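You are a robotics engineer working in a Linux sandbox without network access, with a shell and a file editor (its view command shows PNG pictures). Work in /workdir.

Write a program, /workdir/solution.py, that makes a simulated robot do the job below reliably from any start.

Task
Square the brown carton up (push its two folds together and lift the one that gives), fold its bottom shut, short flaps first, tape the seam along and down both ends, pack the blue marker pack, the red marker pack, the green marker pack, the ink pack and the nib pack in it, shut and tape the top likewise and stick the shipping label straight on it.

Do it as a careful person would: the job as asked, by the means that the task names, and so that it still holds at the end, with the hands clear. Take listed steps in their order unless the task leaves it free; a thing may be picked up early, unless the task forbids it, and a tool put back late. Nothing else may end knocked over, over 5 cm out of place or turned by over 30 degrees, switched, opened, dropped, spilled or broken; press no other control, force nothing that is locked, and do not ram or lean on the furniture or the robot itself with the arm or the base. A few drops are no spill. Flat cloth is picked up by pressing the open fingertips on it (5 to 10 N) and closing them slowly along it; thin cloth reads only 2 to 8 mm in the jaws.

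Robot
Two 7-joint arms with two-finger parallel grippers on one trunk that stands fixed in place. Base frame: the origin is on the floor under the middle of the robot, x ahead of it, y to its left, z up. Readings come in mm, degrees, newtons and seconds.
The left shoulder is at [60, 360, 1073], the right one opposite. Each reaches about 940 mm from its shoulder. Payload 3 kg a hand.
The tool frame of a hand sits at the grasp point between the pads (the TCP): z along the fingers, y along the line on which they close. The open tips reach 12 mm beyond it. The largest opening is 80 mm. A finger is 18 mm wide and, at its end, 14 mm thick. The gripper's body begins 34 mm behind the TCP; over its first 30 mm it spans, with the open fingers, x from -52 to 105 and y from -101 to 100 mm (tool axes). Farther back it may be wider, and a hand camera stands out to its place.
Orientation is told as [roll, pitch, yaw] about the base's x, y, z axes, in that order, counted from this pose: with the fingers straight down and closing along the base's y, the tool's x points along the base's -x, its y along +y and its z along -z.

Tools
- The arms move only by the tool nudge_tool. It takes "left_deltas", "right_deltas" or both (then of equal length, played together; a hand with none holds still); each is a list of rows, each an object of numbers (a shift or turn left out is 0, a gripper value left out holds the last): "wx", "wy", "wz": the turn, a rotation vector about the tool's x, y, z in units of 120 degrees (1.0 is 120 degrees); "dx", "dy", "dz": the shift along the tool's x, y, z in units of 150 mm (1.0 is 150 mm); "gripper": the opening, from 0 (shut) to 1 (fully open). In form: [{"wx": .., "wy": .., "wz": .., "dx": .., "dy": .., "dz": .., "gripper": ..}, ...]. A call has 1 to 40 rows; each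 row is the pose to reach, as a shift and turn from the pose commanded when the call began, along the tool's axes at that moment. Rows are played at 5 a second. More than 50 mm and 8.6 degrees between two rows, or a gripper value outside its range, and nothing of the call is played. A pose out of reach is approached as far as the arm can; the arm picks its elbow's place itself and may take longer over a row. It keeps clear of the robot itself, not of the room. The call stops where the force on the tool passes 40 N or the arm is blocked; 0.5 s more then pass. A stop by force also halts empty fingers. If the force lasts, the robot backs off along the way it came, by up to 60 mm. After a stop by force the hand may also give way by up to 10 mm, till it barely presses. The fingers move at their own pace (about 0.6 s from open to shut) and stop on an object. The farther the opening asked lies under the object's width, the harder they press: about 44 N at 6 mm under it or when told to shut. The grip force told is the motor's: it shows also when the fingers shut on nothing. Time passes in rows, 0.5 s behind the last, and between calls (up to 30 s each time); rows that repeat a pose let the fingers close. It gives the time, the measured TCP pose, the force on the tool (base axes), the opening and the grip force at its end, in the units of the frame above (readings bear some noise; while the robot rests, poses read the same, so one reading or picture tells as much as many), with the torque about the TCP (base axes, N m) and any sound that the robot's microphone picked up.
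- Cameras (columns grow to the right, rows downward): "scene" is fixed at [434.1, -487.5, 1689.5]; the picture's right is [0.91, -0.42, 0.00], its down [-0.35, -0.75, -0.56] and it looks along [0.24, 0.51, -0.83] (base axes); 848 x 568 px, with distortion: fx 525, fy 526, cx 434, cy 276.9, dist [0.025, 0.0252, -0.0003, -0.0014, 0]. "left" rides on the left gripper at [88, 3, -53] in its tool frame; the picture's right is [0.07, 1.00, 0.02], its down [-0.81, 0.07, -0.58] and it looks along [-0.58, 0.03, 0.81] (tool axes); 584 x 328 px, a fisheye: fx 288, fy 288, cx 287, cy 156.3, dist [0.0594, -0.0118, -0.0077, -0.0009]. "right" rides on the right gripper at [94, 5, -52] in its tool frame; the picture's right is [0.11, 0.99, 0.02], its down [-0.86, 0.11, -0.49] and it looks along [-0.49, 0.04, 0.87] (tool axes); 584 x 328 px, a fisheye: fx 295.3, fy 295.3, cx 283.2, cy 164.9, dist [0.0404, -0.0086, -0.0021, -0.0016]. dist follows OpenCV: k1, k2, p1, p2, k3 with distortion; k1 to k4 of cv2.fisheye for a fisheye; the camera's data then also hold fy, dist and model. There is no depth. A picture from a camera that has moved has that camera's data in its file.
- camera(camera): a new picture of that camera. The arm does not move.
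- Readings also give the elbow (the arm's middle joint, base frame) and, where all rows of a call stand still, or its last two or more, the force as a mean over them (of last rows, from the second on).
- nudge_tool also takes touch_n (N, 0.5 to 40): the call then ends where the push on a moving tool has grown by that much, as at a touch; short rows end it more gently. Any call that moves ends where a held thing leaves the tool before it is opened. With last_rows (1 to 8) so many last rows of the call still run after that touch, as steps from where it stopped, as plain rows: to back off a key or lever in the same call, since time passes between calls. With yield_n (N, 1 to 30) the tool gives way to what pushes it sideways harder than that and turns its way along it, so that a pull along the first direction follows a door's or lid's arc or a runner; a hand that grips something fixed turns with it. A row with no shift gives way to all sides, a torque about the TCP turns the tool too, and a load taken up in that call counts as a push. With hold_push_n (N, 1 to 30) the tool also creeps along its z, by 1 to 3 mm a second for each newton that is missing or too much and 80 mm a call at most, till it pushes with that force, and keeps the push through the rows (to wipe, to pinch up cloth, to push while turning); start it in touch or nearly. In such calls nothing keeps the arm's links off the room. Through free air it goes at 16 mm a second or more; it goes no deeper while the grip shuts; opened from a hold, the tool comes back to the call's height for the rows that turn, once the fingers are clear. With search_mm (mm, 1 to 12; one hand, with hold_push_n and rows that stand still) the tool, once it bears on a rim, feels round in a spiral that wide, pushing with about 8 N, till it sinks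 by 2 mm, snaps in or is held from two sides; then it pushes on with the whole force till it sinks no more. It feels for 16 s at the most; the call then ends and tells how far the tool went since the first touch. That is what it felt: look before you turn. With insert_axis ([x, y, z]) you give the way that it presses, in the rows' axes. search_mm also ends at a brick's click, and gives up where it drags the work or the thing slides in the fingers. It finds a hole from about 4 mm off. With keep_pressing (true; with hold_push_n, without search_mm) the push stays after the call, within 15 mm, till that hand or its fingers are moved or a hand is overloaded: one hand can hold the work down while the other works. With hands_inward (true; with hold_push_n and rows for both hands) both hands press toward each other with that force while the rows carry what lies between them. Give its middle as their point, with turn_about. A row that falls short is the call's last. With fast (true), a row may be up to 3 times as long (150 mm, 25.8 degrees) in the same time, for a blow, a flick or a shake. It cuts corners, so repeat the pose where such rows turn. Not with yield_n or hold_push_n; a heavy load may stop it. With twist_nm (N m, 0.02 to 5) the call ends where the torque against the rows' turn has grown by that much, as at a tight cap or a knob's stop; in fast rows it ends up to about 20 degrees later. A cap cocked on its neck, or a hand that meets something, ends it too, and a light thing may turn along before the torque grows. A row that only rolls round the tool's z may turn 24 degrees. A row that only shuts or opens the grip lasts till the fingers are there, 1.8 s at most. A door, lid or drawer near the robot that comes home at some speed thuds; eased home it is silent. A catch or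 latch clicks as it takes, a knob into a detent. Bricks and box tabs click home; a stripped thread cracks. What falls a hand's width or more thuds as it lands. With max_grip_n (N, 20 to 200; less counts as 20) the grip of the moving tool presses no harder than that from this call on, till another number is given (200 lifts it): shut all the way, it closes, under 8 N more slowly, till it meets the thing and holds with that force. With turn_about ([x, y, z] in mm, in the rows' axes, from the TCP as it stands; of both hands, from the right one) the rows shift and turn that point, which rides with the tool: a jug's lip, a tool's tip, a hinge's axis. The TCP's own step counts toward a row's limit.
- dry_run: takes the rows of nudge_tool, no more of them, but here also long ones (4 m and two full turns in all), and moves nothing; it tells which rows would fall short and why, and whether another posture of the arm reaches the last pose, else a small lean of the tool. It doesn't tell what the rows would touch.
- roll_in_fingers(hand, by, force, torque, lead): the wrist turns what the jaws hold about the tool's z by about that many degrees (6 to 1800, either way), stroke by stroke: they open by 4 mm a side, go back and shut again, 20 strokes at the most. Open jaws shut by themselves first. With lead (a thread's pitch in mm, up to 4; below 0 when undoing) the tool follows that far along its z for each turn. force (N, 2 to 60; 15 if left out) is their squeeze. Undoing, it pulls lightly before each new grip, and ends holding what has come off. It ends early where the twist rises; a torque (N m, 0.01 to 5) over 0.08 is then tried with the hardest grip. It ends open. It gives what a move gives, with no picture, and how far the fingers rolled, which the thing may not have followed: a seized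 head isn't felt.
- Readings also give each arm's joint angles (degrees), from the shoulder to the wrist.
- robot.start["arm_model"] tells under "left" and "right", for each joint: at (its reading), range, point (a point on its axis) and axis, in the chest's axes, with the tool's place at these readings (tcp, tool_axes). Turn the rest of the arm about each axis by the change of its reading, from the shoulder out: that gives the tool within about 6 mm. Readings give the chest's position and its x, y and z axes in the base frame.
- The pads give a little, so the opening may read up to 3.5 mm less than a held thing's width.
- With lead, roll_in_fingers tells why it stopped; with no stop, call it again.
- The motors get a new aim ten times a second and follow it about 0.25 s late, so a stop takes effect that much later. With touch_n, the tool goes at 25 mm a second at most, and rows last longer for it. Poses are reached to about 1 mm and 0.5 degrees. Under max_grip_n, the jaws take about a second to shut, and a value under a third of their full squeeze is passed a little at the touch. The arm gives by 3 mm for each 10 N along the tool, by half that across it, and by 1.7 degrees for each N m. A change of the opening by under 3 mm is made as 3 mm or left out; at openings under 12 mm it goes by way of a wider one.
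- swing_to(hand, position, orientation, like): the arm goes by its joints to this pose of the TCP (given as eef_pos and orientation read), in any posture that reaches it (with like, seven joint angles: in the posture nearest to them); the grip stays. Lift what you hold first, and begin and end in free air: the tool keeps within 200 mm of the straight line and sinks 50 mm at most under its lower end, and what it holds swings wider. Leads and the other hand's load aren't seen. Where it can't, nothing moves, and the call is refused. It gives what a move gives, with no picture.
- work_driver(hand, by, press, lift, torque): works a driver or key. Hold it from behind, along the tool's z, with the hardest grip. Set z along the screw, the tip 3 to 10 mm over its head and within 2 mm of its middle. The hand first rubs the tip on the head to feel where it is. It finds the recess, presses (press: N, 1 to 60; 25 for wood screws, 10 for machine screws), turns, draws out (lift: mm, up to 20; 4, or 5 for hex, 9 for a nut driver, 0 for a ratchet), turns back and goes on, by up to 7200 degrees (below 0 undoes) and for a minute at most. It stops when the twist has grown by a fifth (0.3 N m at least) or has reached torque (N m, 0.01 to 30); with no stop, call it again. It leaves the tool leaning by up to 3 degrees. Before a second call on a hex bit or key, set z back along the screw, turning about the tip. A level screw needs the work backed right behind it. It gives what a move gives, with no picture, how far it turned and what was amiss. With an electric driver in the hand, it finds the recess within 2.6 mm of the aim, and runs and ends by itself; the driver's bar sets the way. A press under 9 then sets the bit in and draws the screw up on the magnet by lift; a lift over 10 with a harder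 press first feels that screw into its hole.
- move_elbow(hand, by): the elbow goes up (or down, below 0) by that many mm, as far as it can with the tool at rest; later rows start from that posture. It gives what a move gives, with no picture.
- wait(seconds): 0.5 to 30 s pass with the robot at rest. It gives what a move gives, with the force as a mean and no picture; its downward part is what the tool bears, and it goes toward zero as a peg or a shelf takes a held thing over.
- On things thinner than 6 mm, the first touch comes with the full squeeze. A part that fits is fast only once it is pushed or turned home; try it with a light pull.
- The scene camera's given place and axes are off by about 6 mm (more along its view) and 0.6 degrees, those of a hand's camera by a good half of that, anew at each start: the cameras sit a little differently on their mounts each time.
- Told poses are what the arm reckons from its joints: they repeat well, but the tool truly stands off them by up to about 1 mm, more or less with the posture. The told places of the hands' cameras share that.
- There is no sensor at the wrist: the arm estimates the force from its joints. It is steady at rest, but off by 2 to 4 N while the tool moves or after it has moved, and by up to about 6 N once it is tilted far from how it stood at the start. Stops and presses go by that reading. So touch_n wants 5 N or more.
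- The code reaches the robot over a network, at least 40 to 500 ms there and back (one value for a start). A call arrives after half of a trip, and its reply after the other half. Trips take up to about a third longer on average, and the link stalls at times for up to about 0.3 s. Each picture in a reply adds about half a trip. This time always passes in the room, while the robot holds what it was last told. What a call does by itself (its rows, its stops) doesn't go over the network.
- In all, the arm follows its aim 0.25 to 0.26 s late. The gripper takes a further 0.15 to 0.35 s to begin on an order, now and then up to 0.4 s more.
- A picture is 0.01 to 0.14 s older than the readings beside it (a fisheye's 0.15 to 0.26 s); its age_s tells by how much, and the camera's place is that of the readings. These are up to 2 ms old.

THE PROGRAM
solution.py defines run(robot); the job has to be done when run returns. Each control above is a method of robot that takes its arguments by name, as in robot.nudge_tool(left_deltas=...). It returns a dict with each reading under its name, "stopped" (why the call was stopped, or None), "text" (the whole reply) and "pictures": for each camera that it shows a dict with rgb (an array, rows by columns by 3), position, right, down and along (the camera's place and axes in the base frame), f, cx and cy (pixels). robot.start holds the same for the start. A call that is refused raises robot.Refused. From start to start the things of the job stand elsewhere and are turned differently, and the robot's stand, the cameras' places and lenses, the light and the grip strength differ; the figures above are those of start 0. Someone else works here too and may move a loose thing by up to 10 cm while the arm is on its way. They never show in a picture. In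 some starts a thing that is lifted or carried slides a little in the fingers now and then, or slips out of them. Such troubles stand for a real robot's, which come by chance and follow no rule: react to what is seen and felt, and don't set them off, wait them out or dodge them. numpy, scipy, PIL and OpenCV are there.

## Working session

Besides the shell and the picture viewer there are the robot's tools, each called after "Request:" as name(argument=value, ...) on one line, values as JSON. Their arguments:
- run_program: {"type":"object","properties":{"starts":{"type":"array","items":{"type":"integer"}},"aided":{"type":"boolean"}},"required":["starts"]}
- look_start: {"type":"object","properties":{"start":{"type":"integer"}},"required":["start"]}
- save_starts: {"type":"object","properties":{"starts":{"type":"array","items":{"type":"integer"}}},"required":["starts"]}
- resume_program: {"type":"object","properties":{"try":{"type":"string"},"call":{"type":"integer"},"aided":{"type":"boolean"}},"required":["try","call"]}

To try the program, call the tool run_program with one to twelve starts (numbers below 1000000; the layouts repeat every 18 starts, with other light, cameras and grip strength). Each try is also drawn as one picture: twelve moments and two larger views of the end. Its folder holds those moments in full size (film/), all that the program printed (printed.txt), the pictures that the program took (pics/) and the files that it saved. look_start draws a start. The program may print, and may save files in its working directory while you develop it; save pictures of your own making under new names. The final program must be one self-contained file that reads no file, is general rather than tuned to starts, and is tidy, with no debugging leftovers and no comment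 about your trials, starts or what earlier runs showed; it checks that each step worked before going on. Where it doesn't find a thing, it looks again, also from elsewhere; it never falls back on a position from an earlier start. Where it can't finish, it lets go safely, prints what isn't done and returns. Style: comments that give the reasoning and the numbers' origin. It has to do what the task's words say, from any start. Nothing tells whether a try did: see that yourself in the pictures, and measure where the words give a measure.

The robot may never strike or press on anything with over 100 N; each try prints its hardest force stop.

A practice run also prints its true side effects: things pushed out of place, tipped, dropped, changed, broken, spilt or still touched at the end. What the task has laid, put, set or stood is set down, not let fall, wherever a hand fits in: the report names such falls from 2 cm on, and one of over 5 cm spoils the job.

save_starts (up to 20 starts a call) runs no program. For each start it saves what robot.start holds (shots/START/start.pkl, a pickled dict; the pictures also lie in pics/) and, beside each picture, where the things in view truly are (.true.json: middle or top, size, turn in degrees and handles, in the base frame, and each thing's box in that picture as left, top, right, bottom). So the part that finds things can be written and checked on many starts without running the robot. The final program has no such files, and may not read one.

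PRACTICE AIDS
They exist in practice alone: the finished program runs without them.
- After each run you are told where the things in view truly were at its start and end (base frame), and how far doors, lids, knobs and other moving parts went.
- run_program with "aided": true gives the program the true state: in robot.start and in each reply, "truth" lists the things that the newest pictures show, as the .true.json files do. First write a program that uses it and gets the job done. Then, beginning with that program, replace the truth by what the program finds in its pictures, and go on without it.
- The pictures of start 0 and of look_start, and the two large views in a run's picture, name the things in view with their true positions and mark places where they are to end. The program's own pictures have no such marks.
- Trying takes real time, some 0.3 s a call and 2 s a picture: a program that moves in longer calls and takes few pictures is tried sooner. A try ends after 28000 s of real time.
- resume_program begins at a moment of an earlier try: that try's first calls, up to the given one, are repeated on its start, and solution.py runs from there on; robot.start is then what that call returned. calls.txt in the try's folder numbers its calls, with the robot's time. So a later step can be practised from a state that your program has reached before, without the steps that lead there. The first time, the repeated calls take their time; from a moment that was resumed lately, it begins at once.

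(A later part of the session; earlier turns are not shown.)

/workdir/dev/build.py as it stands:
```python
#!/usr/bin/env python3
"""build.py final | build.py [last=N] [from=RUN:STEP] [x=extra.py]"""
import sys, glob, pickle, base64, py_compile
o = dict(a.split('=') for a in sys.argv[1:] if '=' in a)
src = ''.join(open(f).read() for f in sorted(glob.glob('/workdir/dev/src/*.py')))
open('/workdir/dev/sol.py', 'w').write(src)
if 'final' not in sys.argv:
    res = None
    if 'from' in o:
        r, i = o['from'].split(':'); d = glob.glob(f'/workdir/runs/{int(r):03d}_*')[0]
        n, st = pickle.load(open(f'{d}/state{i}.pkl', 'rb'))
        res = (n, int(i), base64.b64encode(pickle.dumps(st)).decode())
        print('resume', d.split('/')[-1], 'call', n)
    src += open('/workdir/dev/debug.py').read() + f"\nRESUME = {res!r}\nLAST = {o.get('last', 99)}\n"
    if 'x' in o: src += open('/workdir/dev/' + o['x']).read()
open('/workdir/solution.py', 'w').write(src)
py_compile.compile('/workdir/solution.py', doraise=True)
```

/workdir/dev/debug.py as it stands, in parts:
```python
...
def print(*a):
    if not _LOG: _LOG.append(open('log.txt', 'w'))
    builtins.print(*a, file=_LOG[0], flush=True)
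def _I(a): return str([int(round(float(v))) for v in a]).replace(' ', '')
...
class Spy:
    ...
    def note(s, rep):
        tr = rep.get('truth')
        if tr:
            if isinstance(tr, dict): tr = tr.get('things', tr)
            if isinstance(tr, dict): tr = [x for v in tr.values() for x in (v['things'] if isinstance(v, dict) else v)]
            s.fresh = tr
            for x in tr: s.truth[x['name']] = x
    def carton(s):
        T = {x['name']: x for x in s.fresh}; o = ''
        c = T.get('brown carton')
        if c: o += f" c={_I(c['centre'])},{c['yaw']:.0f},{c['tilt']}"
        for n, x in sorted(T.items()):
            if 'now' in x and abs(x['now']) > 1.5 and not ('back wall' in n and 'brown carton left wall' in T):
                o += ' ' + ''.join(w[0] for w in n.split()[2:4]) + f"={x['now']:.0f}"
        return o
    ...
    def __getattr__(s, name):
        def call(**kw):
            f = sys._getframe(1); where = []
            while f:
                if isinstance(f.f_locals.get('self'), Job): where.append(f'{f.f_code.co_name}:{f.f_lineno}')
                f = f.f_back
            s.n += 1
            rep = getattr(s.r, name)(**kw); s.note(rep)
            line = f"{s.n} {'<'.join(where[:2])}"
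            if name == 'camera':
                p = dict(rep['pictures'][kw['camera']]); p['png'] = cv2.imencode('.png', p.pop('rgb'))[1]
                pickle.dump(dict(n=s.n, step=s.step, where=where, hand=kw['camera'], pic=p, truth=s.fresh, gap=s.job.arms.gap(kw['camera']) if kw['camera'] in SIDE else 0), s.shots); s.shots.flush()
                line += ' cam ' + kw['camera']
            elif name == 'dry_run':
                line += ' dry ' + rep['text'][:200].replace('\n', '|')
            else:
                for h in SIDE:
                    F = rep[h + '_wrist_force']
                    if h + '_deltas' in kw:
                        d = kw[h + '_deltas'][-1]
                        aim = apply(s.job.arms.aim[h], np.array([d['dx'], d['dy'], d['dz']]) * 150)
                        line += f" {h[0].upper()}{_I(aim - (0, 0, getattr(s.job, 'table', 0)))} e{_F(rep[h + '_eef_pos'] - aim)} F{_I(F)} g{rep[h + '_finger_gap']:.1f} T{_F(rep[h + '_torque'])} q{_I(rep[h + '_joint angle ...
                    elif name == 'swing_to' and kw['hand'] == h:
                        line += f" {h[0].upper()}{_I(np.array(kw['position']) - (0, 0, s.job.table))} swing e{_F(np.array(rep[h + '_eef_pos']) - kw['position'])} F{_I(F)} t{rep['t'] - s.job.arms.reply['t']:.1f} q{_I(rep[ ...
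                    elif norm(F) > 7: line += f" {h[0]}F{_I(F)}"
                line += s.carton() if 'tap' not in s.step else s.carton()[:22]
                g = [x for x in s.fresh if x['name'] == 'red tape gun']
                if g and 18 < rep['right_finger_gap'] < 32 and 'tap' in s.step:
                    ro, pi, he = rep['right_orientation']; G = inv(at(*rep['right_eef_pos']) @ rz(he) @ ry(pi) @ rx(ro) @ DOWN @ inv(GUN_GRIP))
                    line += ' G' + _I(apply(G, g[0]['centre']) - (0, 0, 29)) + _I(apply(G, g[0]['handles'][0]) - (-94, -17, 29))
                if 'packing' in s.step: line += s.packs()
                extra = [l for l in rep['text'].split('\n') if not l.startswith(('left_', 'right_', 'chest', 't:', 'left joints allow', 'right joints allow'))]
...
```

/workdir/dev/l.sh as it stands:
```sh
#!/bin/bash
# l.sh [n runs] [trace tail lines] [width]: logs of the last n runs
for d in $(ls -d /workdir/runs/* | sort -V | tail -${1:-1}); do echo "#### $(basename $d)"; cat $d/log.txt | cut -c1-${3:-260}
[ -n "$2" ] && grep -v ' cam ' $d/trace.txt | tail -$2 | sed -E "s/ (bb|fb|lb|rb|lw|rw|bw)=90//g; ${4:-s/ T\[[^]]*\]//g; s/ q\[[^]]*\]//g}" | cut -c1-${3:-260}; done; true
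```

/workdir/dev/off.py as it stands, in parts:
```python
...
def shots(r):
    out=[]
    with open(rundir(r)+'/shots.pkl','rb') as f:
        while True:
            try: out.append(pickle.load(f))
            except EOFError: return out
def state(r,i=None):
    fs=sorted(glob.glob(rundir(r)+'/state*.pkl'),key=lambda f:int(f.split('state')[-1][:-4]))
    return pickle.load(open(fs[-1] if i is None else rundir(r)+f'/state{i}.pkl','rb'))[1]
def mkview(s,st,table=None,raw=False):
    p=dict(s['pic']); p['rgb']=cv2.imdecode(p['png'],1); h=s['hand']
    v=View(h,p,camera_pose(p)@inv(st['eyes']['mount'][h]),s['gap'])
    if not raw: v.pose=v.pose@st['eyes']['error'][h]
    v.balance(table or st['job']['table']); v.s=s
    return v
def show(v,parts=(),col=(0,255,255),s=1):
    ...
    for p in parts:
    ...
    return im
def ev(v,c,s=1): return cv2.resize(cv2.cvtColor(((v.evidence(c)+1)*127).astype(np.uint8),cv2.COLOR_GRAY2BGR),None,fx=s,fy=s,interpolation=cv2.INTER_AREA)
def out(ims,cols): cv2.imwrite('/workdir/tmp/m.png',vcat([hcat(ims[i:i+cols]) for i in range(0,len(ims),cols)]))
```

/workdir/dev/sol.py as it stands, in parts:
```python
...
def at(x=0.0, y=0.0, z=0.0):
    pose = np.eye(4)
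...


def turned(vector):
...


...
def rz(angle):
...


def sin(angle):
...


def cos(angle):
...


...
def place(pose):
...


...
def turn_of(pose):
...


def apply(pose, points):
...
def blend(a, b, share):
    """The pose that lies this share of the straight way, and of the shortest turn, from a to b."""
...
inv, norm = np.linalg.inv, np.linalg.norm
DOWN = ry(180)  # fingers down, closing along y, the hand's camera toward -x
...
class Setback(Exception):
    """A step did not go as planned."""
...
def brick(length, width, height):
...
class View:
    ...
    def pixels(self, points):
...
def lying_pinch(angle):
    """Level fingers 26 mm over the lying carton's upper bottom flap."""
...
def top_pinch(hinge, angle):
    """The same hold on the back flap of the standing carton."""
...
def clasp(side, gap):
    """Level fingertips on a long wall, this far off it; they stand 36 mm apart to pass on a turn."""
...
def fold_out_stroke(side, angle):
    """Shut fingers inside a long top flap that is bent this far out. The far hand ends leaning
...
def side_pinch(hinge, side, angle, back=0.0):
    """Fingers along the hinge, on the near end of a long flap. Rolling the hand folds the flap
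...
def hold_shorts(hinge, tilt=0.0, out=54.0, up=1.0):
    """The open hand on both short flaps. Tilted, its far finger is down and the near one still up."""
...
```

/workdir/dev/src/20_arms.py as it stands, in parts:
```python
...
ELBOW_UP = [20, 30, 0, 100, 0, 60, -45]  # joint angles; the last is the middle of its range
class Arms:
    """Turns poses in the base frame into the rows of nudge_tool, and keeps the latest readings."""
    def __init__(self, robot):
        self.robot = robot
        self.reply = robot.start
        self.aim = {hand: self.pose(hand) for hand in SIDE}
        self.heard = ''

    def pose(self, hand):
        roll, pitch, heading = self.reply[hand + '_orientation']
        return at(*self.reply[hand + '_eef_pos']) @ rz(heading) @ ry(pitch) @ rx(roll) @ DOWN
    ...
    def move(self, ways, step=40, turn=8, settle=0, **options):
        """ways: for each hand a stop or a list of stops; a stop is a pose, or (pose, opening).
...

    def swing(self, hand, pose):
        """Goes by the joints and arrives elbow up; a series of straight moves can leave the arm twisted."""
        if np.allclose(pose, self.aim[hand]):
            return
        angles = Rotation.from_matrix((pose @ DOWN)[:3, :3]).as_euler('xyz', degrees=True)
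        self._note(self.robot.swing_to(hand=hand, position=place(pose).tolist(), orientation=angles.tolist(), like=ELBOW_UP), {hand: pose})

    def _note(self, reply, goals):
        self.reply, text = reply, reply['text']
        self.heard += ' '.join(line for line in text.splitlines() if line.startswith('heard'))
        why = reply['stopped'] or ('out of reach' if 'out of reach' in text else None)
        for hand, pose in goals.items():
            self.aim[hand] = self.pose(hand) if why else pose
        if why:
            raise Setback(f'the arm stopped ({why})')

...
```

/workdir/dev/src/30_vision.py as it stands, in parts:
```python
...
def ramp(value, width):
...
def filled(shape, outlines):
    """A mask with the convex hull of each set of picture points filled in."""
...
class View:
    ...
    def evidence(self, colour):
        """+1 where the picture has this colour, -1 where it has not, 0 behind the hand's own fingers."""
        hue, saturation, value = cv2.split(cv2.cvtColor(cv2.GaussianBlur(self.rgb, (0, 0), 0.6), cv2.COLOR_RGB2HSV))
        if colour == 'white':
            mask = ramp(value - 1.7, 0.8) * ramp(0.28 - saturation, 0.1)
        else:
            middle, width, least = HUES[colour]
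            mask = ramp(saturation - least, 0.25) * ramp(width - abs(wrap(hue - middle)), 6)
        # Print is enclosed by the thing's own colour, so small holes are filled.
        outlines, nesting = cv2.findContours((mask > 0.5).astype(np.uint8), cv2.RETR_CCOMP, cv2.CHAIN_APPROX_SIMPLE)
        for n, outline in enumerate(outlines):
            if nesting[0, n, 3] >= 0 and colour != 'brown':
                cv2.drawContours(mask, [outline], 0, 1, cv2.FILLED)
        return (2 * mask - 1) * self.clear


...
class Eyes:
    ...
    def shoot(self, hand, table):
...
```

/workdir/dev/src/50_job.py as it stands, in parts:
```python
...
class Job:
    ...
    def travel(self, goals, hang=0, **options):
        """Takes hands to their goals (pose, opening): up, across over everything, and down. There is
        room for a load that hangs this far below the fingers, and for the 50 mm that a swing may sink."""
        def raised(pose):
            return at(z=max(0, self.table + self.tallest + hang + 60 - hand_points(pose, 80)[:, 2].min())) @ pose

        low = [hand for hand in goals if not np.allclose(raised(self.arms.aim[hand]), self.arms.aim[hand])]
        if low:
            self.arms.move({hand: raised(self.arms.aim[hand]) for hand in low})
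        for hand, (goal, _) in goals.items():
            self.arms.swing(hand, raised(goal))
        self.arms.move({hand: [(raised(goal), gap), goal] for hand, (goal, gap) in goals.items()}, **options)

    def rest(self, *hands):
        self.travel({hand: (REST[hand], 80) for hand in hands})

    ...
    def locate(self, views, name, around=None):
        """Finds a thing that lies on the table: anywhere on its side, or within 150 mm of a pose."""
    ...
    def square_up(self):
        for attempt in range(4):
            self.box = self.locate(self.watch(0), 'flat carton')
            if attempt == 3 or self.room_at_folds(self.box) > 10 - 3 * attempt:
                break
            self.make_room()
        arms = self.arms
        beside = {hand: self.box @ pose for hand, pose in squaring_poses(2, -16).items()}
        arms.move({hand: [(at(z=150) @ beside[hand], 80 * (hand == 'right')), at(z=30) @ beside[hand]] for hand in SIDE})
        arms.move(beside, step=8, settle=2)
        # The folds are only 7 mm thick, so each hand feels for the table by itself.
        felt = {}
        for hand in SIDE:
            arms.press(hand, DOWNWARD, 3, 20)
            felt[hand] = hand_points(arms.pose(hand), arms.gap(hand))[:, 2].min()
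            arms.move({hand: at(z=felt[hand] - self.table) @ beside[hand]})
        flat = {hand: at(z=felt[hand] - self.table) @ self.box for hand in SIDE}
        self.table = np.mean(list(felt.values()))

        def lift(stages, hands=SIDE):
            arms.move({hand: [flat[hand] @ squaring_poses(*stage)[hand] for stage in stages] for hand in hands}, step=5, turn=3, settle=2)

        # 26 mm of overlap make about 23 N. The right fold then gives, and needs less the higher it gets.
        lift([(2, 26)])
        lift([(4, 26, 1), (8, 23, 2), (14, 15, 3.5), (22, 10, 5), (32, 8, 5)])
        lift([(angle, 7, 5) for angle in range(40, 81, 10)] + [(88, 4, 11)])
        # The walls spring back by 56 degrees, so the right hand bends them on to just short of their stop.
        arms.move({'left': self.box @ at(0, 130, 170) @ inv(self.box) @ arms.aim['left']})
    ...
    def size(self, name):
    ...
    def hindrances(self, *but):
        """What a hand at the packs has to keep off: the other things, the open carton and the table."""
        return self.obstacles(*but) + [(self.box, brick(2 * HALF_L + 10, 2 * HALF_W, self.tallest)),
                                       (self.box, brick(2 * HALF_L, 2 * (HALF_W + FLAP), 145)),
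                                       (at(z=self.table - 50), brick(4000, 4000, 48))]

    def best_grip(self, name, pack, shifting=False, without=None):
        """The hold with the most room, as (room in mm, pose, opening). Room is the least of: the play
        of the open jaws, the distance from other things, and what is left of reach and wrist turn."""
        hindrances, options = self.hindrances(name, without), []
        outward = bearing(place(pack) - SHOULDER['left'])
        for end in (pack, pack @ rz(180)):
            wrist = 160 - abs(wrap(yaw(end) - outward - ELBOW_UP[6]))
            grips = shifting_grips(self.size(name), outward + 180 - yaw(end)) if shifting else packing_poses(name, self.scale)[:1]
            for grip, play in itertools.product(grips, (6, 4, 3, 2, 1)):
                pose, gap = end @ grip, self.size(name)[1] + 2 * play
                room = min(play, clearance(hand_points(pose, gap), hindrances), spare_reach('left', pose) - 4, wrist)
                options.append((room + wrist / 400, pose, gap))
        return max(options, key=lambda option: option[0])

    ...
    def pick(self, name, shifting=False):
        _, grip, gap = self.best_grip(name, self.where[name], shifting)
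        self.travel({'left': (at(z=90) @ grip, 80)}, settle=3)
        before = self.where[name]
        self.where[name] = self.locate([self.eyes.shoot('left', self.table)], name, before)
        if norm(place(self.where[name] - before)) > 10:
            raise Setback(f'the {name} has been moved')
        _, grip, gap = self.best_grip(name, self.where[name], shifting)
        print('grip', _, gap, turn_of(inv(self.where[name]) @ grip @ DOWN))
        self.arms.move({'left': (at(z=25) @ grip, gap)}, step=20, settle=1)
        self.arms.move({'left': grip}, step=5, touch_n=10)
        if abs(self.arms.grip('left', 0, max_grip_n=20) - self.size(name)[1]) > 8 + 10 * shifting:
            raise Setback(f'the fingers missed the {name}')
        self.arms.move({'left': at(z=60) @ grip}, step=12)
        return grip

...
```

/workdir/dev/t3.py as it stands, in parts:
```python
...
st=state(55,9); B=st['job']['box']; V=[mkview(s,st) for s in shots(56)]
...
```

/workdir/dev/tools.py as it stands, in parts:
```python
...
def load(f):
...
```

```bash
cd /workdir && python3 - <<'P'
p='dev/src/20_arms.py'; s=open(p).read()
s=s.replace('''        self.heard = ''

''','''        self.heard = ''
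        self.model, self.first = robot.start['arm_model'], dict(self.aim)

''',1)
a=s.index('    def swing('); b=s.index('    def _note(')
s=s[:a]+'''    def tool(self, hand, joints):
        """The hand's pose at these joint angles."""
        model, pose = self.model[hand], at()
        for point, axis, change in zip(model['point'], model['axis'], np.subtract(joints, model['at'])):
            point = np.add(point, self.reply['chest position'])
            pose = pose @ at(*point) @ turned(np.multiply(axis, change)) @ at(*-point)
        return pose @ self.first[hand]

    def posture(self, hand, pose):
        """Joint angles for this pose, with the elbow up and all joints well off their stops."""
        low, high = np.transpose(self.model[hand]['range'])

        def faults(joints):
            miss = inv(pose) @ self.tool(hand, joints)
            return np.r_[place(miss), 4 * turn_of(miss), (joints - ELBOW_UP) * (1, 1, 2, 0.5, 1, 1, 0.3) / 100,
                         2 * ((2 * joints - low - high) / (high - low)) ** 8]

        seeds = [ELBOW_UP[:4] + [twist, 60, roll] for twist, roll in ((0, -150), (0, 60), (80, -45), (-80, -45))]
        return min((least_squares(faults, seed, ftol=1e-3, max_nfev=40) for seed in seeds), key=lambda found: found.cost).x

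    def swing(self, hand, pose, joints):
        """Goes by the joints, which a straight move may leave twisted. Tells whether there was a way."""
        angles = Rotation.from_matrix((pose @ DOWN)[:3, :3]).as_euler('xyz', degrees=True)
        try:
            reply = self.robot.swing_to(hand=hand, position=place(pose).tolist(), orientation=angles.tolist(), like=joints.tolist())
        except self.robot.Refused:
            return False
        self._note(reply, {hand: pose})
        return True

'''+s[b:]
open(p,'w').write(s)
p='dev/src/50_job.py'; s=open(p).read()
a=s.index('        low = [hand for hand in goals'); b=s.index('    def rest(')
s=s[:a]+'''        arms = self.arms
        low = [hand for hand in goals if not np.allclose(raised(arms.aim[hand]), arms.aim[hand])]
        if low:
            arms.move({hand: raised(arms.aim[hand]) for hand in low})
        for hand, (goal, _) in goals.items():
            start, end = arms.aim[hand], raised(goal)
            before, after = np.array(arms.reply[hand + '_joint angles']), arms.posture(hand, end)
            if not np.allclose(start, end) and not arms.swing(hand, end, after):
                # A straight way then, turning as the joints would: the shortest turn may run into a stop.
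                turns = {share: arms.tool(hand, before + share * (after - before)) for share in (0.25, 0.5, 0.75)}
                arms.move({hand: [raised(at(*place(blend(start, end, share) - turn)) @ turn) for share, turn in turns.items()] + [end]})
        arms.move({hand: [(raised(goal), gap), goal] for hand, (goal, gap) in goals.items()}, **options)

'''+s[b:]
open(p,'w').write(s)
p='dev/build.py'; s=open(p).read()
s=s.replace('''        res = (n,''','''        if 'model' not in st['arms']:
            import numpy as np
            s0 = pickle.load(open('/workdir/shots/6/start.pkl', 'rb')); st['arms']['model'] = s0['arm_model']; st['arms']['first'] = {}
            for h in ('left', 'right'):
                T = np.diag([-1., 1, -1, 1]); T[:3, 3] = s0[h + '_eef_pos']; st['arms']['first'][h] = T
        res = (n,''')
open(p,'w').write(s)
p='dev/debug.py'; s=open(p).read()
s=s.replace('''            rep = getattr(s.r, name)(**kw); s.note(rep)
''','''            try: rep = getattr(s.r, name)(**kw); s.note(rep)
            except s.Refused as e:
                print('  REFUSED', s.n, name, where[:3], str(e)[:60]); s.n -= 1; raise
''')
s=s.replace('''q{_I(rep[h + '_joint angles'])}"
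                    elif norm''','''q{_I(rep[h + '_joint angles'])}"
                        if abs(np.array(rep[h + '_joint angles']) - kw['like']).max() > 40: print('  unlike', s.n, where[1], _I(rep[h + '_joint angles']), _I(kw['like']))
                    elif norm''')
open(p,'w').write(s)
P
python3 dev/build.py from=59:14; cat runs/060_start42/calls.txt | tail -14 | cut -c1-100; cd dev; cat >> off.py <<'E'
class FakeRobot:
    start=pickle.load(open('/workdir/shots/6/start.pkl','rb'))
E
python3 - <<'E'
from off import *
A=Arms(FakeRobot); st=state(59); B=st['job']['box']; B2=at(650,-40,744)@rz(-15)
for h,P in [('left',B@at(-48,-22,294)@rz(169)@DOWN),('left',B@side_pinch(177,1,0,50)),('left',B@side_pinch(106,1,-60,50)),('left',B@side_pinch(106,-1,-60,50)),('right',B@fold_out_stroke(1,0)),('left',B@fold_out_stroke(-1,0)),('left',B2@clasp(1,25)),('right',B2@clasp(-1,25)),('right',at(640,0,744)@lying_pinch(80)@at(z=-70)),('right',B@hold_shorts(177,25,72,120)),('right',B@top_pinch(177,33))]:
    t=time.time(); q=A.posture(h,P); print(h,q.round(),norm(place(A.tool(h,q)-P)).round(1),round(time.time()-t,2))
E
```

```text
resume 059_start42 call 206
215 525.9 s camera
216 527.9 s nudge_tool
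217 529.7 s nudge_tool
218 531.9 s nudge_tool
219 534.0 s nudge_tool
220 536.1 s nudge_tool
221 542.7 s swing_to
222 544.0 s swing_to
223 546.1 s swing_to
224 547.3 s swing_to
225 554.7 s swing_to
226 556.9 s swing_to
227 558.0 s nudge_tool
228 564.1 s swing_to
left [ 56.  26. -28.  91.  13.  66. 104.] 0.0 0.09
left [ 1. 38.  7. 94. 82. 74. 50.] 0.0 0.07
left [  3.  69.   1.  57.  81.  91. 115.] 0.0 0.09
left [  7.  24.   4. 138. 108.  77. -44.] 0.0 0.11
right [  23.   47.    2.   71.    2.   70. -156.] 0.0 0.05
left [ 41.  25.  -2. 114. -37.  25.  71.] 0.0 0.09
left [ -2.  45.   9. 101.  78.  90. -10.] 0.0 0.08
right [  0.  27.   4. 134. 107.  82. -28.] 0.0 0.09
right [  55.   22.    2.  143. -122.   83.   77.] 0.0 0.08
right [ 21.   8.   1. 112.  29.  54.   6.] 0.0 0.04
right [ 29.  26.  -4. 109. -39.  19. -31.] 0.0 0.04
```

Request:
resume_program(try="059_start42", call=206, aided=true)

```text
start 42: the program ran to its end; ended at 577 s after 36 calls; force stops 0; side effects: marker pack was let fall 3 cm into its place; marker pack was let fall 3 cm into its place; picture: runs/061_start42/film.png
truly, at the start (base frame, mm): brown carton middle [697.0, 68.0, 746.0], turned -93.0 degrees; marker pack middle [612.0, 304.0, 755.0], turned -94.0 degrees; brown carton inside top [652.0, 70.0, 822.0], turned -93.0 degrees; marker pack middle [799.0, 295.0, 755.0], turned -76.0 degrees; marker pack middle [705.0, 258.0, 755.0], turned -105.0 degrees; ink pack middle [911.0, 237.0, 764.0], turned -113.0 degrees; nib pack middle [862.0, 393.0, 764.0], turned -84.0 degrees; shipping label middle [869.0, -442.0, 819.0], turned -85.0 degrees; brown carton right bottom flap middle [603.0, -113.0, 748.0], turned to -0.0 degrees (shut 90.0, open 0.0);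 brown carton back bottom flap middle [601.0, -78.0, 755.0], turned to 0.0 degrees (shut 90.0, open 0.0); brown carton right wall middle [688.0, -117.0, 748.0], turned to 2.0 degrees (shut 90.0, open 0.0); brown carton back wall middle [690.0, -82.0, 755.0], turned to 178.0 degrees (shut 90.0, open 0.0); red tape gun middle [691.0, -283.0, 773.0], turned -8.0 degrees; brown carton right top flap middle [773.0, -121.0, 748.0], turned to -0.0 degrees (shut 90.0, open 0.0); brown carton back top flap middle [779.0, -86.0, 755.0], turned to 0.0 degrees (shut 90.0, open 0.0); brown carton front bottom flap middle [608.0, 72.0, 746.0], turned to 0.0 degrees (shut 90.0, open 0.0)
truly, at the end (base frame, mm): brown carton middle [571.0, -51.0, 796.0], turned 91.0 degrees; marker pack middle [678.0, -49.0, 762.0], turned -101.0 degrees; brown carton inside top [648.0, -50.0, 752.0], turned 91.0 degrees; marker pack middle [617.0, -50.0, 762.0], turned -101.0 degrees; marker pack middle [705.0, 258.0, 755.0], turned -105.0 degrees; ink pack middle [911.0, 237.0, 764.0], turned -113.0 degrees; nib pack middle [862.0, 393.0, 764.0], turned -84.0 degrees; shipping label middle [869.0, -442.0, 819.0], turned -85.0 degrees; brown carton right top flap middle [646.0, 62.0, 881.0], turned to 0.2 degrees (shut 90.0, open 0.0); brown carton right wall middle [647.0, 62.0, 796.0], turned to 89.9 degrees (shut 90.0, open 0.0); brown carton right bottom flap middle [647.0, 24.0, 749.0], turned to 89.8 degrees (shut 90.0, open 0.0); brown carton back top flap middle [759.0, -49.0, 863.0], turned to -64.6 degrees (shut 90.0, open 0.0); brown carton back wall middle [725.0, -49.0, 796.0], turned to 90.1 degrees (shut 90.0, open 0.0); brown carton back bottom flap middle [686.0, -49.0, 746.0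], turned to 90.1 degrees (shut 90.0, open 0.0); brown carton front top flap middle [538.0, -51.0, 866.0], turned to -60.3 degrees (shut 90.0, open 0.0); brown carton left top flap middle [649.0, -162.0, 881.0], turned to 0.0 degrees (shut 90.0, open 0.0)
truly, parts that move: brown carton right bottom flap turns from 90 (shut) to 0 (open) degrees: -0 at the start, -0 to 89.8 on the way, 89.8 at the end; brown carton back bottom flap turns from 90 (shut) to 0 (open) degrees: 0 at the start, 0 to 90.2 on the way, 90.1 at the end; brown carton right wall turns from 90 (shut) to 0 (open) degrees: 2 at the start, 2 to 89.9 on the way, 89.9 at the end; brown carton back wall turns from 90 (shut) to 0 (open) degrees: 178 at the start, 90.1 to 178 on the way, 90.1 at the end; brown carton right top flap turns from 90 (shut) to 0 (open) degrees: -0 at the start, -0 to 0.2 on the way, 0.2 at the end; brown carton back top flap turns from 90 (shut) to 0 (open) degrees: 0 at the start, -78 to 0 on the way, -64.6 at the end; brown carton front bottom flap turns from 90 (shut) to 0 (open) degrees: 0 at the start, 0 to 90.1 on the way, 90 at the end; brown carton left top flap turns from 90 (shut) to 0 (open) degrees: 0 at the start, 0 to 0 on the way, 0 at the end
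```

```bash
cd /workdir && dev/l.sh 1 4 300
```

```text
#### 061_start42
== 14 packing the red marker pack call=206 t=510 real=0 c=[572,-51,796],90,90 bt=-65 ft=-60 lw=90 rw=90
  red marker pack: [798,295,104] err [-0.6,-0.0,0.6,0.4]
  green marker pack: [706,259,75] err [1.3,0.6,0.6,0.1]
  ink pack: [910,236,67] err [-0.9,-0.9,0.6,-0.2]
  nib pack: [860,393,96] err [-2.2,-0.4,0.6,-0.0]
  red marker pack: [798,297,104] err [-1.0,1.8,0.6,0.2]
grip 4.9645784818238905 62.1139111661459 [-0.  21.7  0. ]
  box: [647,-50,-89] moved [0,-2,0] [-62,-68] err [-0.3,-0.8,2.6,-0.3] bt=-65 ft=-60 lw rb rw  m[0,31,17,-12,0,28] m[0,-30,17,-12,0,28]
== 15 packing the green marker pack call=233 t=561 real=34 c=[571,-51,796],91,90 bt=-65 ft=-60 lw=90 rb=90 rw=90
  green marker pack: [707,259,75] err [1.6,0.6,0.6,0.1]
  ink pack: [910,236,66] err [-0.7,-1.1,0.6,-0.7]
  nib pack: [860,393,96] err [-2.1,-0.4,0.6,0.4]
  green marker pack: [714,287,74] err [8.8,28.9,0.6,-1.0]
FAILED 242 Setback('the green marker pack has been moved') 
237 travel:698<look:721 L[696,302,264] swing e[-0.4,0.2,-0.2] F[0,1,0] t3.1 c=[571,-51,796],91,90 bt=-65 ft=-60 m[0,31,17,-12,0,28] m[0,-30,17,-12,0,28]
238 travel:702<look:721 L[696,302,264] e[-0.3,0.2,-0.3] F[0,1,0] g79.8 c=[571,-51,796],91,90 bt=-65 ft=-60 m[0,31,17,-12,0,28] m[0,-30,17,-12,0,28]
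240 travel:698<pick:1090 L[691,201,254] swing e[-0.2,-0.2,0.4] F[0,0,-1] t3.3 c=[571,-51,796],91,90 bt=-65 ft=-60 m[0,31,17,-12,0,28] m[0,-30,17,-12,0,28]
241 travel:702<pick:1090 L[691,201,111] e[-0.7,0.0,-0.2] F[-1,0,2] g79.8 c=[571,-51,796],91,90 bt=-65 ft=-60 m[0,31,17,-12,0,28] m[0,-30,17,-12,0,28]
```

```bash
cd /workdir/dev && python3 - <<'E'
from off import *
S=shots(61); st=state(61); v=mkview(S[-1],st); P=st['job']['where']['green marker pack']
out([show(v,[apply(P,brick(150,53,22)*st['job']['scale'])]),ev(v,'green')],2)
E
```

```text
(no output)
```

View /workdir/tmp/m.png

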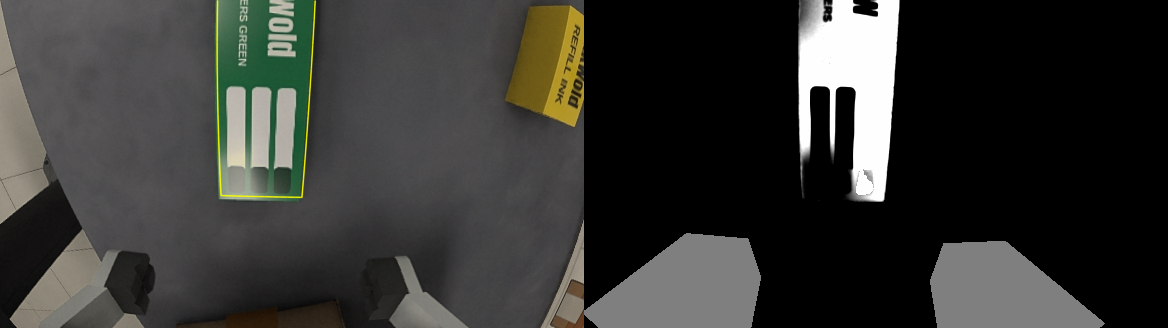

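```bash
cd /workdir && python3 - <<'P'
p='dev/src/30_vision.py'; s=open(p).read()
a=s.index('        # Print is enclosed'); b=s.index('        return (2 * mask - 1)')
s=s[:a]+'''        if colour != 'brown':  # all other patches are convex, so what print and glare take out is filled in
            outlines = cv2.findContours((mask > 0.6).astype(np.uint8), cv2.RETR_EXTERNAL, cv2.CHAIN_APPROX_SIMPLE)[0]
            mask = np.maximum(mask, filled(mask.shape, outlines))
'''+s[b:]
open(p,'w').write(s)
p='dev/src/50_job.py'; s=open(p).read()
s=s.replace('''        self.travel({'left': (at(z=90) @ grip, 80)}, settle=3)
        before = self.where[name]
        self.where[name] = self.locate([self.eyes.shoot('left', self.table)], name, before)
        if norm(place(self.where[name] - before)) > 10:
            raise Setback(f'the {name} has been moved')
        _, grip, gap = self.best_grip(name, self.where[name], shifting)
''','''        self.travel({'left': (at(z=100) @ grip, 80)}, settle=3)
        now = self.locate([self.eyes.shoot('left', self.table)], name, self.where[name])
        if norm(place(now - self.where[name])) > 12:
            raise Setback(f'the {name} has been moved')
''')
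open(p,'w').write(s)
P
python3 dev/build.py from=61:15; ls runs | sed -n '45,52p;60,100p' | tr '\n' ' '
```

```text
resume 061_start42 call 233
046_start4 048_start42 049_start42 050_start42 051_start42 052_start42 053_start42 054_start42 
```

Request:
resume_program(try="061_start42", call=233, aided=true)

```text
start 42: the program ran to its end; ended at 631 s after 38 calls; force stops 0; side effects: marker pack was let fall 3 cm into its place; marker pack was let fall 3 cm into its place; picture: runs/062_start42/film.png
truly, at the start (base frame, mm): brown carton middle [697.0, 68.0, 746.0], turned -93.0 degrees; marker pack middle [612.0, 304.0, 755.0], turned -94.0 degrees; brown carton inside top [652.0, 70.0, 822.0], turned -93.0 degrees; marker pack middle [799.0, 295.0, 755.0], turned -76.0 degrees; marker pack middle [705.0, 258.0, 755.0], turned -105.0 degrees; ink pack middle [911.0, 237.0, 764.0], turned -113.0 degrees; nib pack middle [862.0, 393.0, 764.0], turned -84.0 degrees; shipping label middle [869.0, -442.0, 819.0], turned -85.0 degrees; brown carton right bottom flap middle [603.0, -113.0, 748.0], turned to -0.0 degrees (shut 90.0, open 0.0); brown carton back bottom flap middle [601.0, -78.0, 755.0], turned to 0.0 degrees (shut 90.0, open 0.0); brown carton right wall middle [688.0, -117.0, 748.0], turned to 2.0 degrees (shut 90.0, open 0.0); brown carton back wall middle [690.0, -82.0, 755.0], turned to 178.0 degrees (shut 90.0, open 0.0); red tape gun middle [691.0, -283.0, 773.0], turned -8.0 degrees; brown carton right top flap middle [773.0, -121.0, 748.0], turned to -0.0 degrees (shut 90.0, open 0.0); brown carton back top flap middle [779.0, -86.0, 755.0], turned to 0.0 degrees (shut 90.0, open 0.0); brown carton front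 bottom flap middle [608.0, 72.0, 746.0], turned to 0.0 degrees (shut 90.0, open 0.0)
truly, at the end (base frame, mm): brown carton middle [573.0, -52.0, 796.0], turned 91.0 degrees; marker pack middle [679.0, -50.0, 762.0], turned -100.0 degrees; brown carton inside top [649.0, -51.0, 752.0], turned 91.0 degrees; marker pack middle [619.0, -51.0, 762.0], turned -101.0 degrees; marker pack middle [678.0, -50.0, 784.0], turned -101.0 degrees; ink pack middle [913.0, 236.0, 763.0], turned -113.0 degrees; nib pack middle [862.0, 393.0, 764.0], turned -84.0 degrees; shipping label middle [869.0, -442.0, 819.0], turned -85.0 degrees; leaflet middle [1116.0, 20.0, 877.0], turned -89.0 degrees; brown carton right wall middle [647.0, 61.0, 796.0], turned to 89.9 degrees (shut 90.0, open 0.0); brown carton right top flap middle [647.0, 61.0, 881.0], turned to 0.2 degrees (shut 90.0, open 0.0); brown carton back top flap middle [761.0, -49.0, 863.0], turned to -64.8 degrees (shut 90.0, open 0.0); brown carton left top flap middle [652.0, -163.0, 881.0], turned to 0.0 degrees (shut 90.0, open 0.0); brown carton back wall middle [726.0, -49.0, 796.0], turned to 90.1 degrees (shut 90.0, open 0.0); brown carton right bottom flap middle [648.0, 23.0, 749.0], turned to 89.8 degrees (shut 90.0, open 0.0); brown carton front top flap middle [539.0, -53.0, 866.0], turned to -60.1 degrees (shut 90.0, open 0.0)
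truly, parts that move: brown carton right bottom flap turns from 90 (shut) to 0 (open) degrees: -0 at the start, -0 to 89.8 on the way, 89.8 at the end; brown carton back bottom flap turns from 90 (shut) to 0 (open) degrees: 0 at the start, 0 to 90.1 on the way, 90.1 at the end; brown carton right wall turns from 90 (shut) to 0 (open) degrees: 2 at the start, 2 to 89.9 on the way, 89.9 at the end; brown carton back wall turns from 90 (shut) to 0 (open) degrees: 178 at the start, 90.1 to 178 on the way, 90.1 at the end; brown carton right top flap turns from 90 (shut) to 0 (open) degrees: -0 at the start, -0 to 0.2 on the way, 0.2 at the end; brown carton back top flap turns from 90 (shut) to 0 (open) degrees: 0 at the start, -78.1 to 0 on the way, -64.8 at the end; brown carton front bottom flap turns from 90 (shut) to 0 (open) degrees: 0 at the start, 0 to 90 on the way, 90 at the end; brown carton left top flap turns from 90 (shut) to 0 (open) degrees: 0 at the start, 0 to 0 on the way, 0 at the end
```

```bash
cd /workdir && dev/l.sh 1 3 300
```

```text
#### 062_start42
== 15 packing the green marker pack call=233 t=561 real=0 c=[571,-51,796],91,90 bt=-65 ft=-60 lw=90 rb=90 rw=90
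  green marker pack: [706,259,75] err [1.2,1.1,0.6,-0.0]
  ink pack: [910,236,67] err [-0.7,-0.9,0.6,-0.5]
  nib pack: [855,393,96] err [-7.5,-0.3,0.6,-0.1]
  green marker pack: [708,264,75] err [2.6,5.6,0.6,-0.3]
grip 6.272168649030281 62.1139111661459 [-19.   0. 179.]
  box: [649,-50,-89] moved [0,2,0] [-62,-68] err [-0.3,-0.7,2.6,0.1] bt=-65 ft=-60 lw rw  m[0,30,17,-11,0,28] m[0,-30,17,-12,0,28] m[0,29,39,-12,0,49]
== 16 packing the ink pack call=260 t=610 real=30 c=[573,-52,796],91,90 bt=-65 ft=-60 lw=90 rw=90
  ink pack: [910,236,67] err [-0.9,-0.5,0.6,-0.4]
  nib pack: [860,393,96] err [-1.7,-0.2,0.6,-0.4]
shift ink pack [-60.  20.   0.] -12.632455532033676
  ink pack: [911,236,66] err [-0.4,-0.8,0.6,-0.7]
grip 5.278898069584674 52.658456229137244 [  10.   -37.3 -174.4]
FAILED 271 Setback("the arm stopped (stopped in row 4 (left hand): the force on the tool changed by as much as was asked; the commanded pose now lies on the row's line, as far along as the tool got)") 
268 travel:700<pick:1088 L[910,236,131] e[-0.4,-0.4,0.5] F[0,1,2] g79.8 c=[573,-52,796],91,90 bt=-65 ft=-60 m[0,30,17,-11,0,28] m[0,-30,17,-12,0,28] m[0,29,39,-12,0,49]
270 pick:1093<shift_pack:1115 L[910,236,56] e[0.4,-0.1,4.3] F[-1,0,7] g52.5 c=[573,-52,796],91,90 bt=-65 ft=-60 m[0,30,17,-11,0,28] m[0,-30,17,-12,0,28] m[0,29,39,-12,0,49]
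271 pick:1094<shift_pack:1115 L[910,236,31] e[0.8,-0.1,27.0] F[0,0,0] g52.8 c=[573,-52,796],91,90 bt=-65 ft=-60 m[0,30,17,-11,0,28] m[0,-30,17,-12,0,28] m[0,29,39,-12,0,49] !! stopped in row 4 (left hand): the force on the tool changed by as much as was asked; the commanded pose now lies on the row'
```

```bash
cd /workdir/dev && ls ../runs | tr '\n' ' ' | cut -c 480-; ls ../tmp | head -30; cat t2.py t3.py; python3 - <<'E'
from off import *
S=shots(62); st=state(62); ims=[]
for s in S[:2]:
    v=mkview(s,st); P=st['job']['where']['nib pack']; c=v.pixels(place(P)+(0,0,20)).astype(int)
    f=lambda im: cv2.resize(cv2.getRectSubPix(im,(110,110),tuple(map(float,c))),None,fx=2.5,fy=2.5)
    ims+=[f(show(v)),f(ev(v,'white'))]
out(ims,4)
E
```

```text
tart4 046_start4 048_start42 049_start42 050_start42 051_start42 052_start42 053_start42 054_start42 055_start42 056_start42 057_start42 058_start42 059_start42 060_start42 061_start42 062_start42 
a.png
b.png
m.png
m0.png
m1.png
m2.png
mont.py
t.py
from sol import *
import kin
UP=np.eye(4); UP[:3,:3]=np.array([(0,0,-1),(1,0,0),(0,-1,0)]).T
GRIP=at(-43,-17,31)@ry(-8)@DOWN
def gp(u,z,lean): return at(u,0,z)@ry(lean)@UP@at(-141.5,50.5,-29)@GRIP
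pr=lambda T:(T[:3,3],T[:3,:3])
def rep(o): 
    Q=np.array([q for q,w in o]); return f"q1 {Q[:,0].min():.0f}..{Q[:,0].max():.0f} q3 {Q[:,2].min():.0f}..{Q[:,2].max():.0f} q4 {Q[:,3].min():.0f}..{Q[:,3].max():.0f} q5 {Q[:,4].min():.0f}..{Q[:,4].max():.0f} q6 {Q[:,5].min():.0f}..{Q[:,5].max():.0f} q7 {Q[:,6].min():.0f}..{Q[:,6].max():.0f} err {max(w for q,w in o):.0f}"
for h in (106,):
 for y in (-110,60):
  for phi in (0,-20,-40):
    B=at(650,y,740)@rz(phi)
    P=[at(600,-300,1000)@DOWN, at(680,-330,740)@gp(0,160,0), B@gp(140,h+30,0)]+[B@gp(*a) for a in ((126,h-55,30),(126,h,30),(100,h+14,0),(-105,h+14,0),(-126,h,-60),(-126,h-65,-60),(-126,h-65,-42))]
    print('gun',h,y,phi,rep(kin.follow('right',map(pr,P),verbose=False)[2:]))
  for phi in (-40,-60,-80):
    B=at(650,y,740)@rz(phi)
    P=[at(520,200,1060)@DOWN, at(560,150,1060)@rx(-80)@rz(90)@DOWN]+[B@side_pinch(h,s,a)@rz(180) for s in (1,-1) for a in (0,-62,0,70,0)]
    print('side',h,y,phi,rep(kin.follow('left',map(pr,P),verbose=False)[2:]))
from off import *
st=state(55,9); B=st['job']['box']; V=[mkview(s,st) for s in shots(56)]
top=178.75; L=113.75
def unrolled(s,v):
    s,v=np.meshgrid(s,v); return np.dstack([np.clip(s,-L,L),v,top-np.maximum(abs(s)-L,0)])
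ims=[]
for v in V:
    im=v.sample(v.rgb,apply(B,unrolled(np.arange(-220,220.),np.arange(-85,85.))))
    ims.append(cv2.resize(np.clip(im[...,::-1]*90,0,255).astype(np.uint8),None,fx=1.4,fy=1.4))
    S=np.r_[-L-np.array([50,30,10]),np.arange(-5.5,6)*19,L+np.array([10,30,50])]
    c=lambda vs: np.array([np.log(v.sample(v.rgb,apply(B,unrolled(s+np.arange(-4,5.),vs))).mean((0,1))+.05) for s in S])
    d=c(np.r_[-17:-8,8:17.])-c(np.r_[-40:-31,31:40.]); np.set_printoptions(precision=2); print(d.T)
out(ims,2)
```

View /workdir/tmp/m.png

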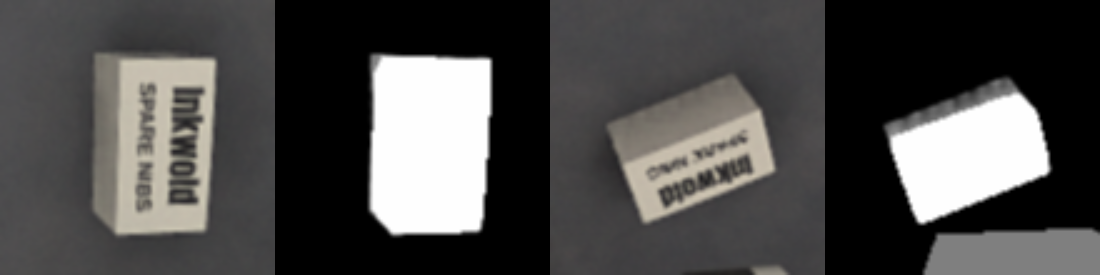

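```bash
cd /workdir && python3 - <<'P'
p='dev/src/30_vision.py'; s=open(p).read()
s=s.replace('''            mask = ramp(value - 1.7, 0.8) * ramp(0.28 - saturation, 0.1)''','''            brightest = np.maximum(cv2.dilate(value, None, iterations=25), 2)
            mask = ramp(value / brightest - 0.76, 0.4) * ramp(0.28 - saturation, 0.1)''')
open(p,'w').write(s)
p='dev/src/50_job.py'; s=open(p).read()
s=s.replace('''"""What a hand at the packs has to keep off: the other things, the open carton and the table."""''','''"""What a hand at the packs has to keep off: the other things and the open carton."""''')
s=s.replace('''145)),
                                       (at(z=self.table - 50), brick(4000, 4000, 48))]''','''145))]''')
s=s.replace('''self.hindrances(name, without), []''','''self.hindrances(name, without) + [(at(z=-52) @ pack, brick(999, 999, 50))], []''')
s=s.replace('''                pose, gap = end @ grip, self.size(name)[1] + 2 * play
''','''                roll = np.arcsin(abs(grip[2, 1]))  # rolled jaws see the pack wider
                pose, gap = end @ grip, (self.size(name)[1] + 24 * np.sin(roll)) / np.cos(roll) + 2 * play
''')
s=s.replace('''        self.arms.move({'left': (at(z=25) @ grip, gap)}, step=20, settle=1)''','''        self.arms.move({'left': (grip @ at(z=-35), gap)}, step=20, settle=1)''')
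s=s.replace("self.travel({'left': (at(z=100) @ grip, 80)}, settle=3)","self.travel({'left': (grip @ at(z=-110), 80)}, settle=3)")
open(p,'w').write(s)
P
python3 dev/build.py from=62:16
```

```text
resume 062_start42 call 260
```

Request:
resume_program(try="062_start42", call=260, aided=true)

```text
start 42: the program ran to its end; ended at 660 s after 26 calls; force stops 0; side effects: marker pack was let fall 3 cm into its place; marker pack was let fall 3 cm into its place; picture: runs/063_start42/film.png
truly, at the start (base frame, mm): brown carton middle [697.0, 68.0, 746.0], turned -93.0 degrees; marker pack middle [612.0, 304.0, 755.0], turned -94.0 degrees; brown carton inside top [652.0, 70.0, 822.0], turned -93.0 degrees; marker pack middle [799.0, 295.0, 755.0], turned -76.0 degrees; marker pack middle [705.0, 258.0, 755.0], turned -105.0 degrees; ink pack middle [911.0, 237.0, 764.0], turned -113.0 degrees; nib pack middle [862.0, 393.0, 764.0], turned -84.0 degrees; shipping label middle [869.0, -442.0, 819.0], turned -85.0 degrees; brown carton right bottom flap middle [603.0, -113.0, 748.0], turned to -0.0 degrees (shut 90.0, open 0.0); brown carton back bottom flap middle [601.0, -78.0, 755.0], turned to 0.0 degrees (shut 90.0, open 0.0); brown carton right wall middle [688.0, -117.0, 748.0], turned to 2.0 degrees (shut 90.0, open 0.0); brown carton back wall middle [690.0, -82.0, 755.0], turned to 178.0 degrees (shut 90.0, open 0.0); red tape gun middle [691.0, -283.0, 773.0], turned -8.0 degrees; brown carton right top flap middle [773.0, -121.0, 748.0], turned to -0.0 degrees (shut 90.0, open 0.0); brown carton back top flap middle [779.0, -86.0, 755.0], turned to 0.0 degrees (shut 90.0, open 0.0); brown carton front bottom flap middle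 [608.0, 72.0, 746.0], turned to 0.0 degrees (shut 90.0, open 0.0)
truly, at the end (base frame, mm): brown carton middle [573.0, -52.0, 796.0], turned 91.0 degrees; marker pack middle [679.0, -50.0, 762.0], turned -100.0 degrees; brown carton inside top [649.0, -51.0, 752.0], turned 91.0 degrees; marker pack middle [619.0, -51.0, 762.0], turned -101.0 degrees; marker pack middle [678.0, -50.0, 784.0], turned -101.0 degrees; ink pack middle [814.0, 236.0, 764.0], turned -113.0 degrees; nib pack middle [862.0, 393.0, 764.0], turned -84.0 degrees; shipping label middle [869.0, -442.0, 819.0], turned -85.0 degrees; brown carton right top flap middle [647.0, 61.0, 881.0], turned to 0.2 degrees (shut 90.0, open 0.0); brown carton right wall middle [647.0, 61.0, 796.0], turned to 89.9 degrees (shut 90.0, open 0.0); brown carton back top flap middle [761.0, -49.0, 863.0], turned to -64.8 degrees (shut 90.0, open 0.0); brown carton right bottom flap middle [648.0, 23.0, 749.0], turned to 89.8 degrees (shut 90.0, open 0.0); brown carton back wall middle [726.0, -49.0, 796.0], turned to 90.1 degrees (shut 90.0, open 0.0); brown carton left top flap middle [652.0, -163.0, 881.0], turned to 0.0 degrees (shut 90.0, open 0.0); brown carton back bottom flap middle [688.0, -50.0, 746.0], turned to 90.1 degrees (shut 90.0, open 0.0); brown carton front top flap middle [539.0, -53.0, 866.0], turned to -60.1 degrees (shut 90.0, open 0.0)
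truly, parts that move: brown carton right bottom flap turns from 90 (shut) to 0 (open) degrees: -0 at the start, -0 to 89.8 on the way, 89.8 at the end; brown carton back bottom flap turns from 90 (shut) to 0 (open) degrees: 0 at the start, 0 to 90.1 on the way, 90.1 at the end; brown carton right wall turns from 90 (shut) to 0 (open) degrees: 2 at the start, 2 to 89.9 on the way, 89.9 at the end; brown carton back wall turns from 90 (shut) to 0 (open) degrees: 178 at the start, 90.1 to 178 on the way, 90.1 at the end; brown carton right top flap turns from 90 (shut) to 0 (open) degrees: -0 at the start, -0 to 0.2 on the way, 0.2 at the end; brown carton back top flap turns from 90 (shut) to 0 (open) degrees: 0 at the start, -78.1 to 0 on the way, -64.8 at the end; brown carton front bottom flap turns from 90 (shut) to 0 (open) degrees: 0 at the start, 0 to 0 on the way, 0 at the end; brown carton left top flap turns from 90 (shut) to 0 (open) degrees: 0 at the start, 0 to 0 on the way, 0 at the end
```

```bash
cd /workdir && dev/l.sh 1 3 300; grep -E "shift_pack" runs/063*/trace.txt | sed -E 's/ T\[[^]]*\]//g; s/ c=\[.*//'
```

```text
#### 063_start42
== 16 packing the ink pack call=260 t=610 real=0 c=[573,-52,796],91,90 bt=-65 ft=-60 lw=90 rw=90
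  ink pack: [910,236,67] err [-1.0,-0.6,0.6,-0.5]
  nib pack: [860,393,96] err [-1.6,-0.3,0.6,0.4]
shift ink pack [-100.    0.    0.] 11.0
  ink pack: [910,236,67] err [-0.6,-1.4,0.6,-0.4]
grip 3.714849990020373 63.48603327379755 [   8.1  -30.  -176.4]
  ink pack: [814,236,67] err [-0.2,-0.2,0.6,-0.0]
  nib pack: [861,393,96] err [-1.5,-0.3,0.6,0.3]
FAILED 286 Setback('the ink pack is not to be seen') 
282 travel:701<look:720 L[705,321,264] e[0.0,-0.3,-0.1] F[0,-1,2] g80.1 c=[573,-52,796],91,90 bt=-65 ft=-60 m[0,30,17,-11,0,28] m[0,-30,17,-12,0,28] m[0,29,39,-12,0,49]
284 travel:697<pick:1089 L[816,241,252] swing e[-0.2,0.2,0.7] F[-1,-2,1] t3.7 c=[573,-52,796],91,90 bt=-65 ft=-60 m[0,30,17,-11,0,28] m[0,-30,17,-12,0,28] m[0,29,39,-12,0,49]
285 travel:701<pick:1089 L[816,241,149] e[-0.2,-0.1,0.4] F[0,-1,1] g80.1 c=[573,-52,796],91,90 bt=-65 ft=-60 m[0,30,17,-11,0,28] m[0,-30,17,-12,0,28] m[0,29,39,-12,0,49]
269 pick:1090<shift_pack:1116 cam left
270 pick:1094<shift_pack:1116 L[888,216,66] e[-0.3,-0.1,-0.2] F[-1,0,-1] g63.6 q[10,67,-1,57,-1,36,-102]
271 pick:1095<shift_pack:1116 L[900,214,33] e[0.1,-0.5,0.7] F[0,0,0] g63.6 q[10,77,0,44,-1,40,-102]
272 pick:1096<shift_pack:1116 L[900,214,33] e[-0.1,-0.4,2.6] F[1,-1,3] g43.8 q[10,76,0,44,-1,39,-102]
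273 pick:1098<shift_pack:1116 L[900,214,93] e[-0.5,-0.2,-0.7] F[0,-1,0] g43.2 q[10,68,0,52,-1,41,-102]
274 shift_pack:1117<pack:1128 L[800,214,93] e[-0.5,0.1,-0.5] F[0,-1,0] g43.2 q[13,46,-2,93,0,22,-101]
275 shift_pack:1118<pack:1128 L[800,214,33] e[0.3,-0.1,3.2] F[1,-1,7] g43.2 q[13,53,-2,90,0,18,-100]
276 shift_pack:1119<pack:1128 L[800,214,33] e[0.2,0.0,3.2] F[2,-1,1] g55.2 q[13,53,-2,90,0,18,-100]
```

```bash
cd /workdir/dev && python3 - <<'E'
from off import *
S=shots(63); st=state(63); v=mkview(S[-1],st)
out([cv2.resize(cv2.imdecode(S[-1]['pic']['png'],1)[...,::-1],None,fx=.6,fy=.6),show(v,s=.6),ev(v,'yellow',.6)],3)
E
```

```text
(no output)
```

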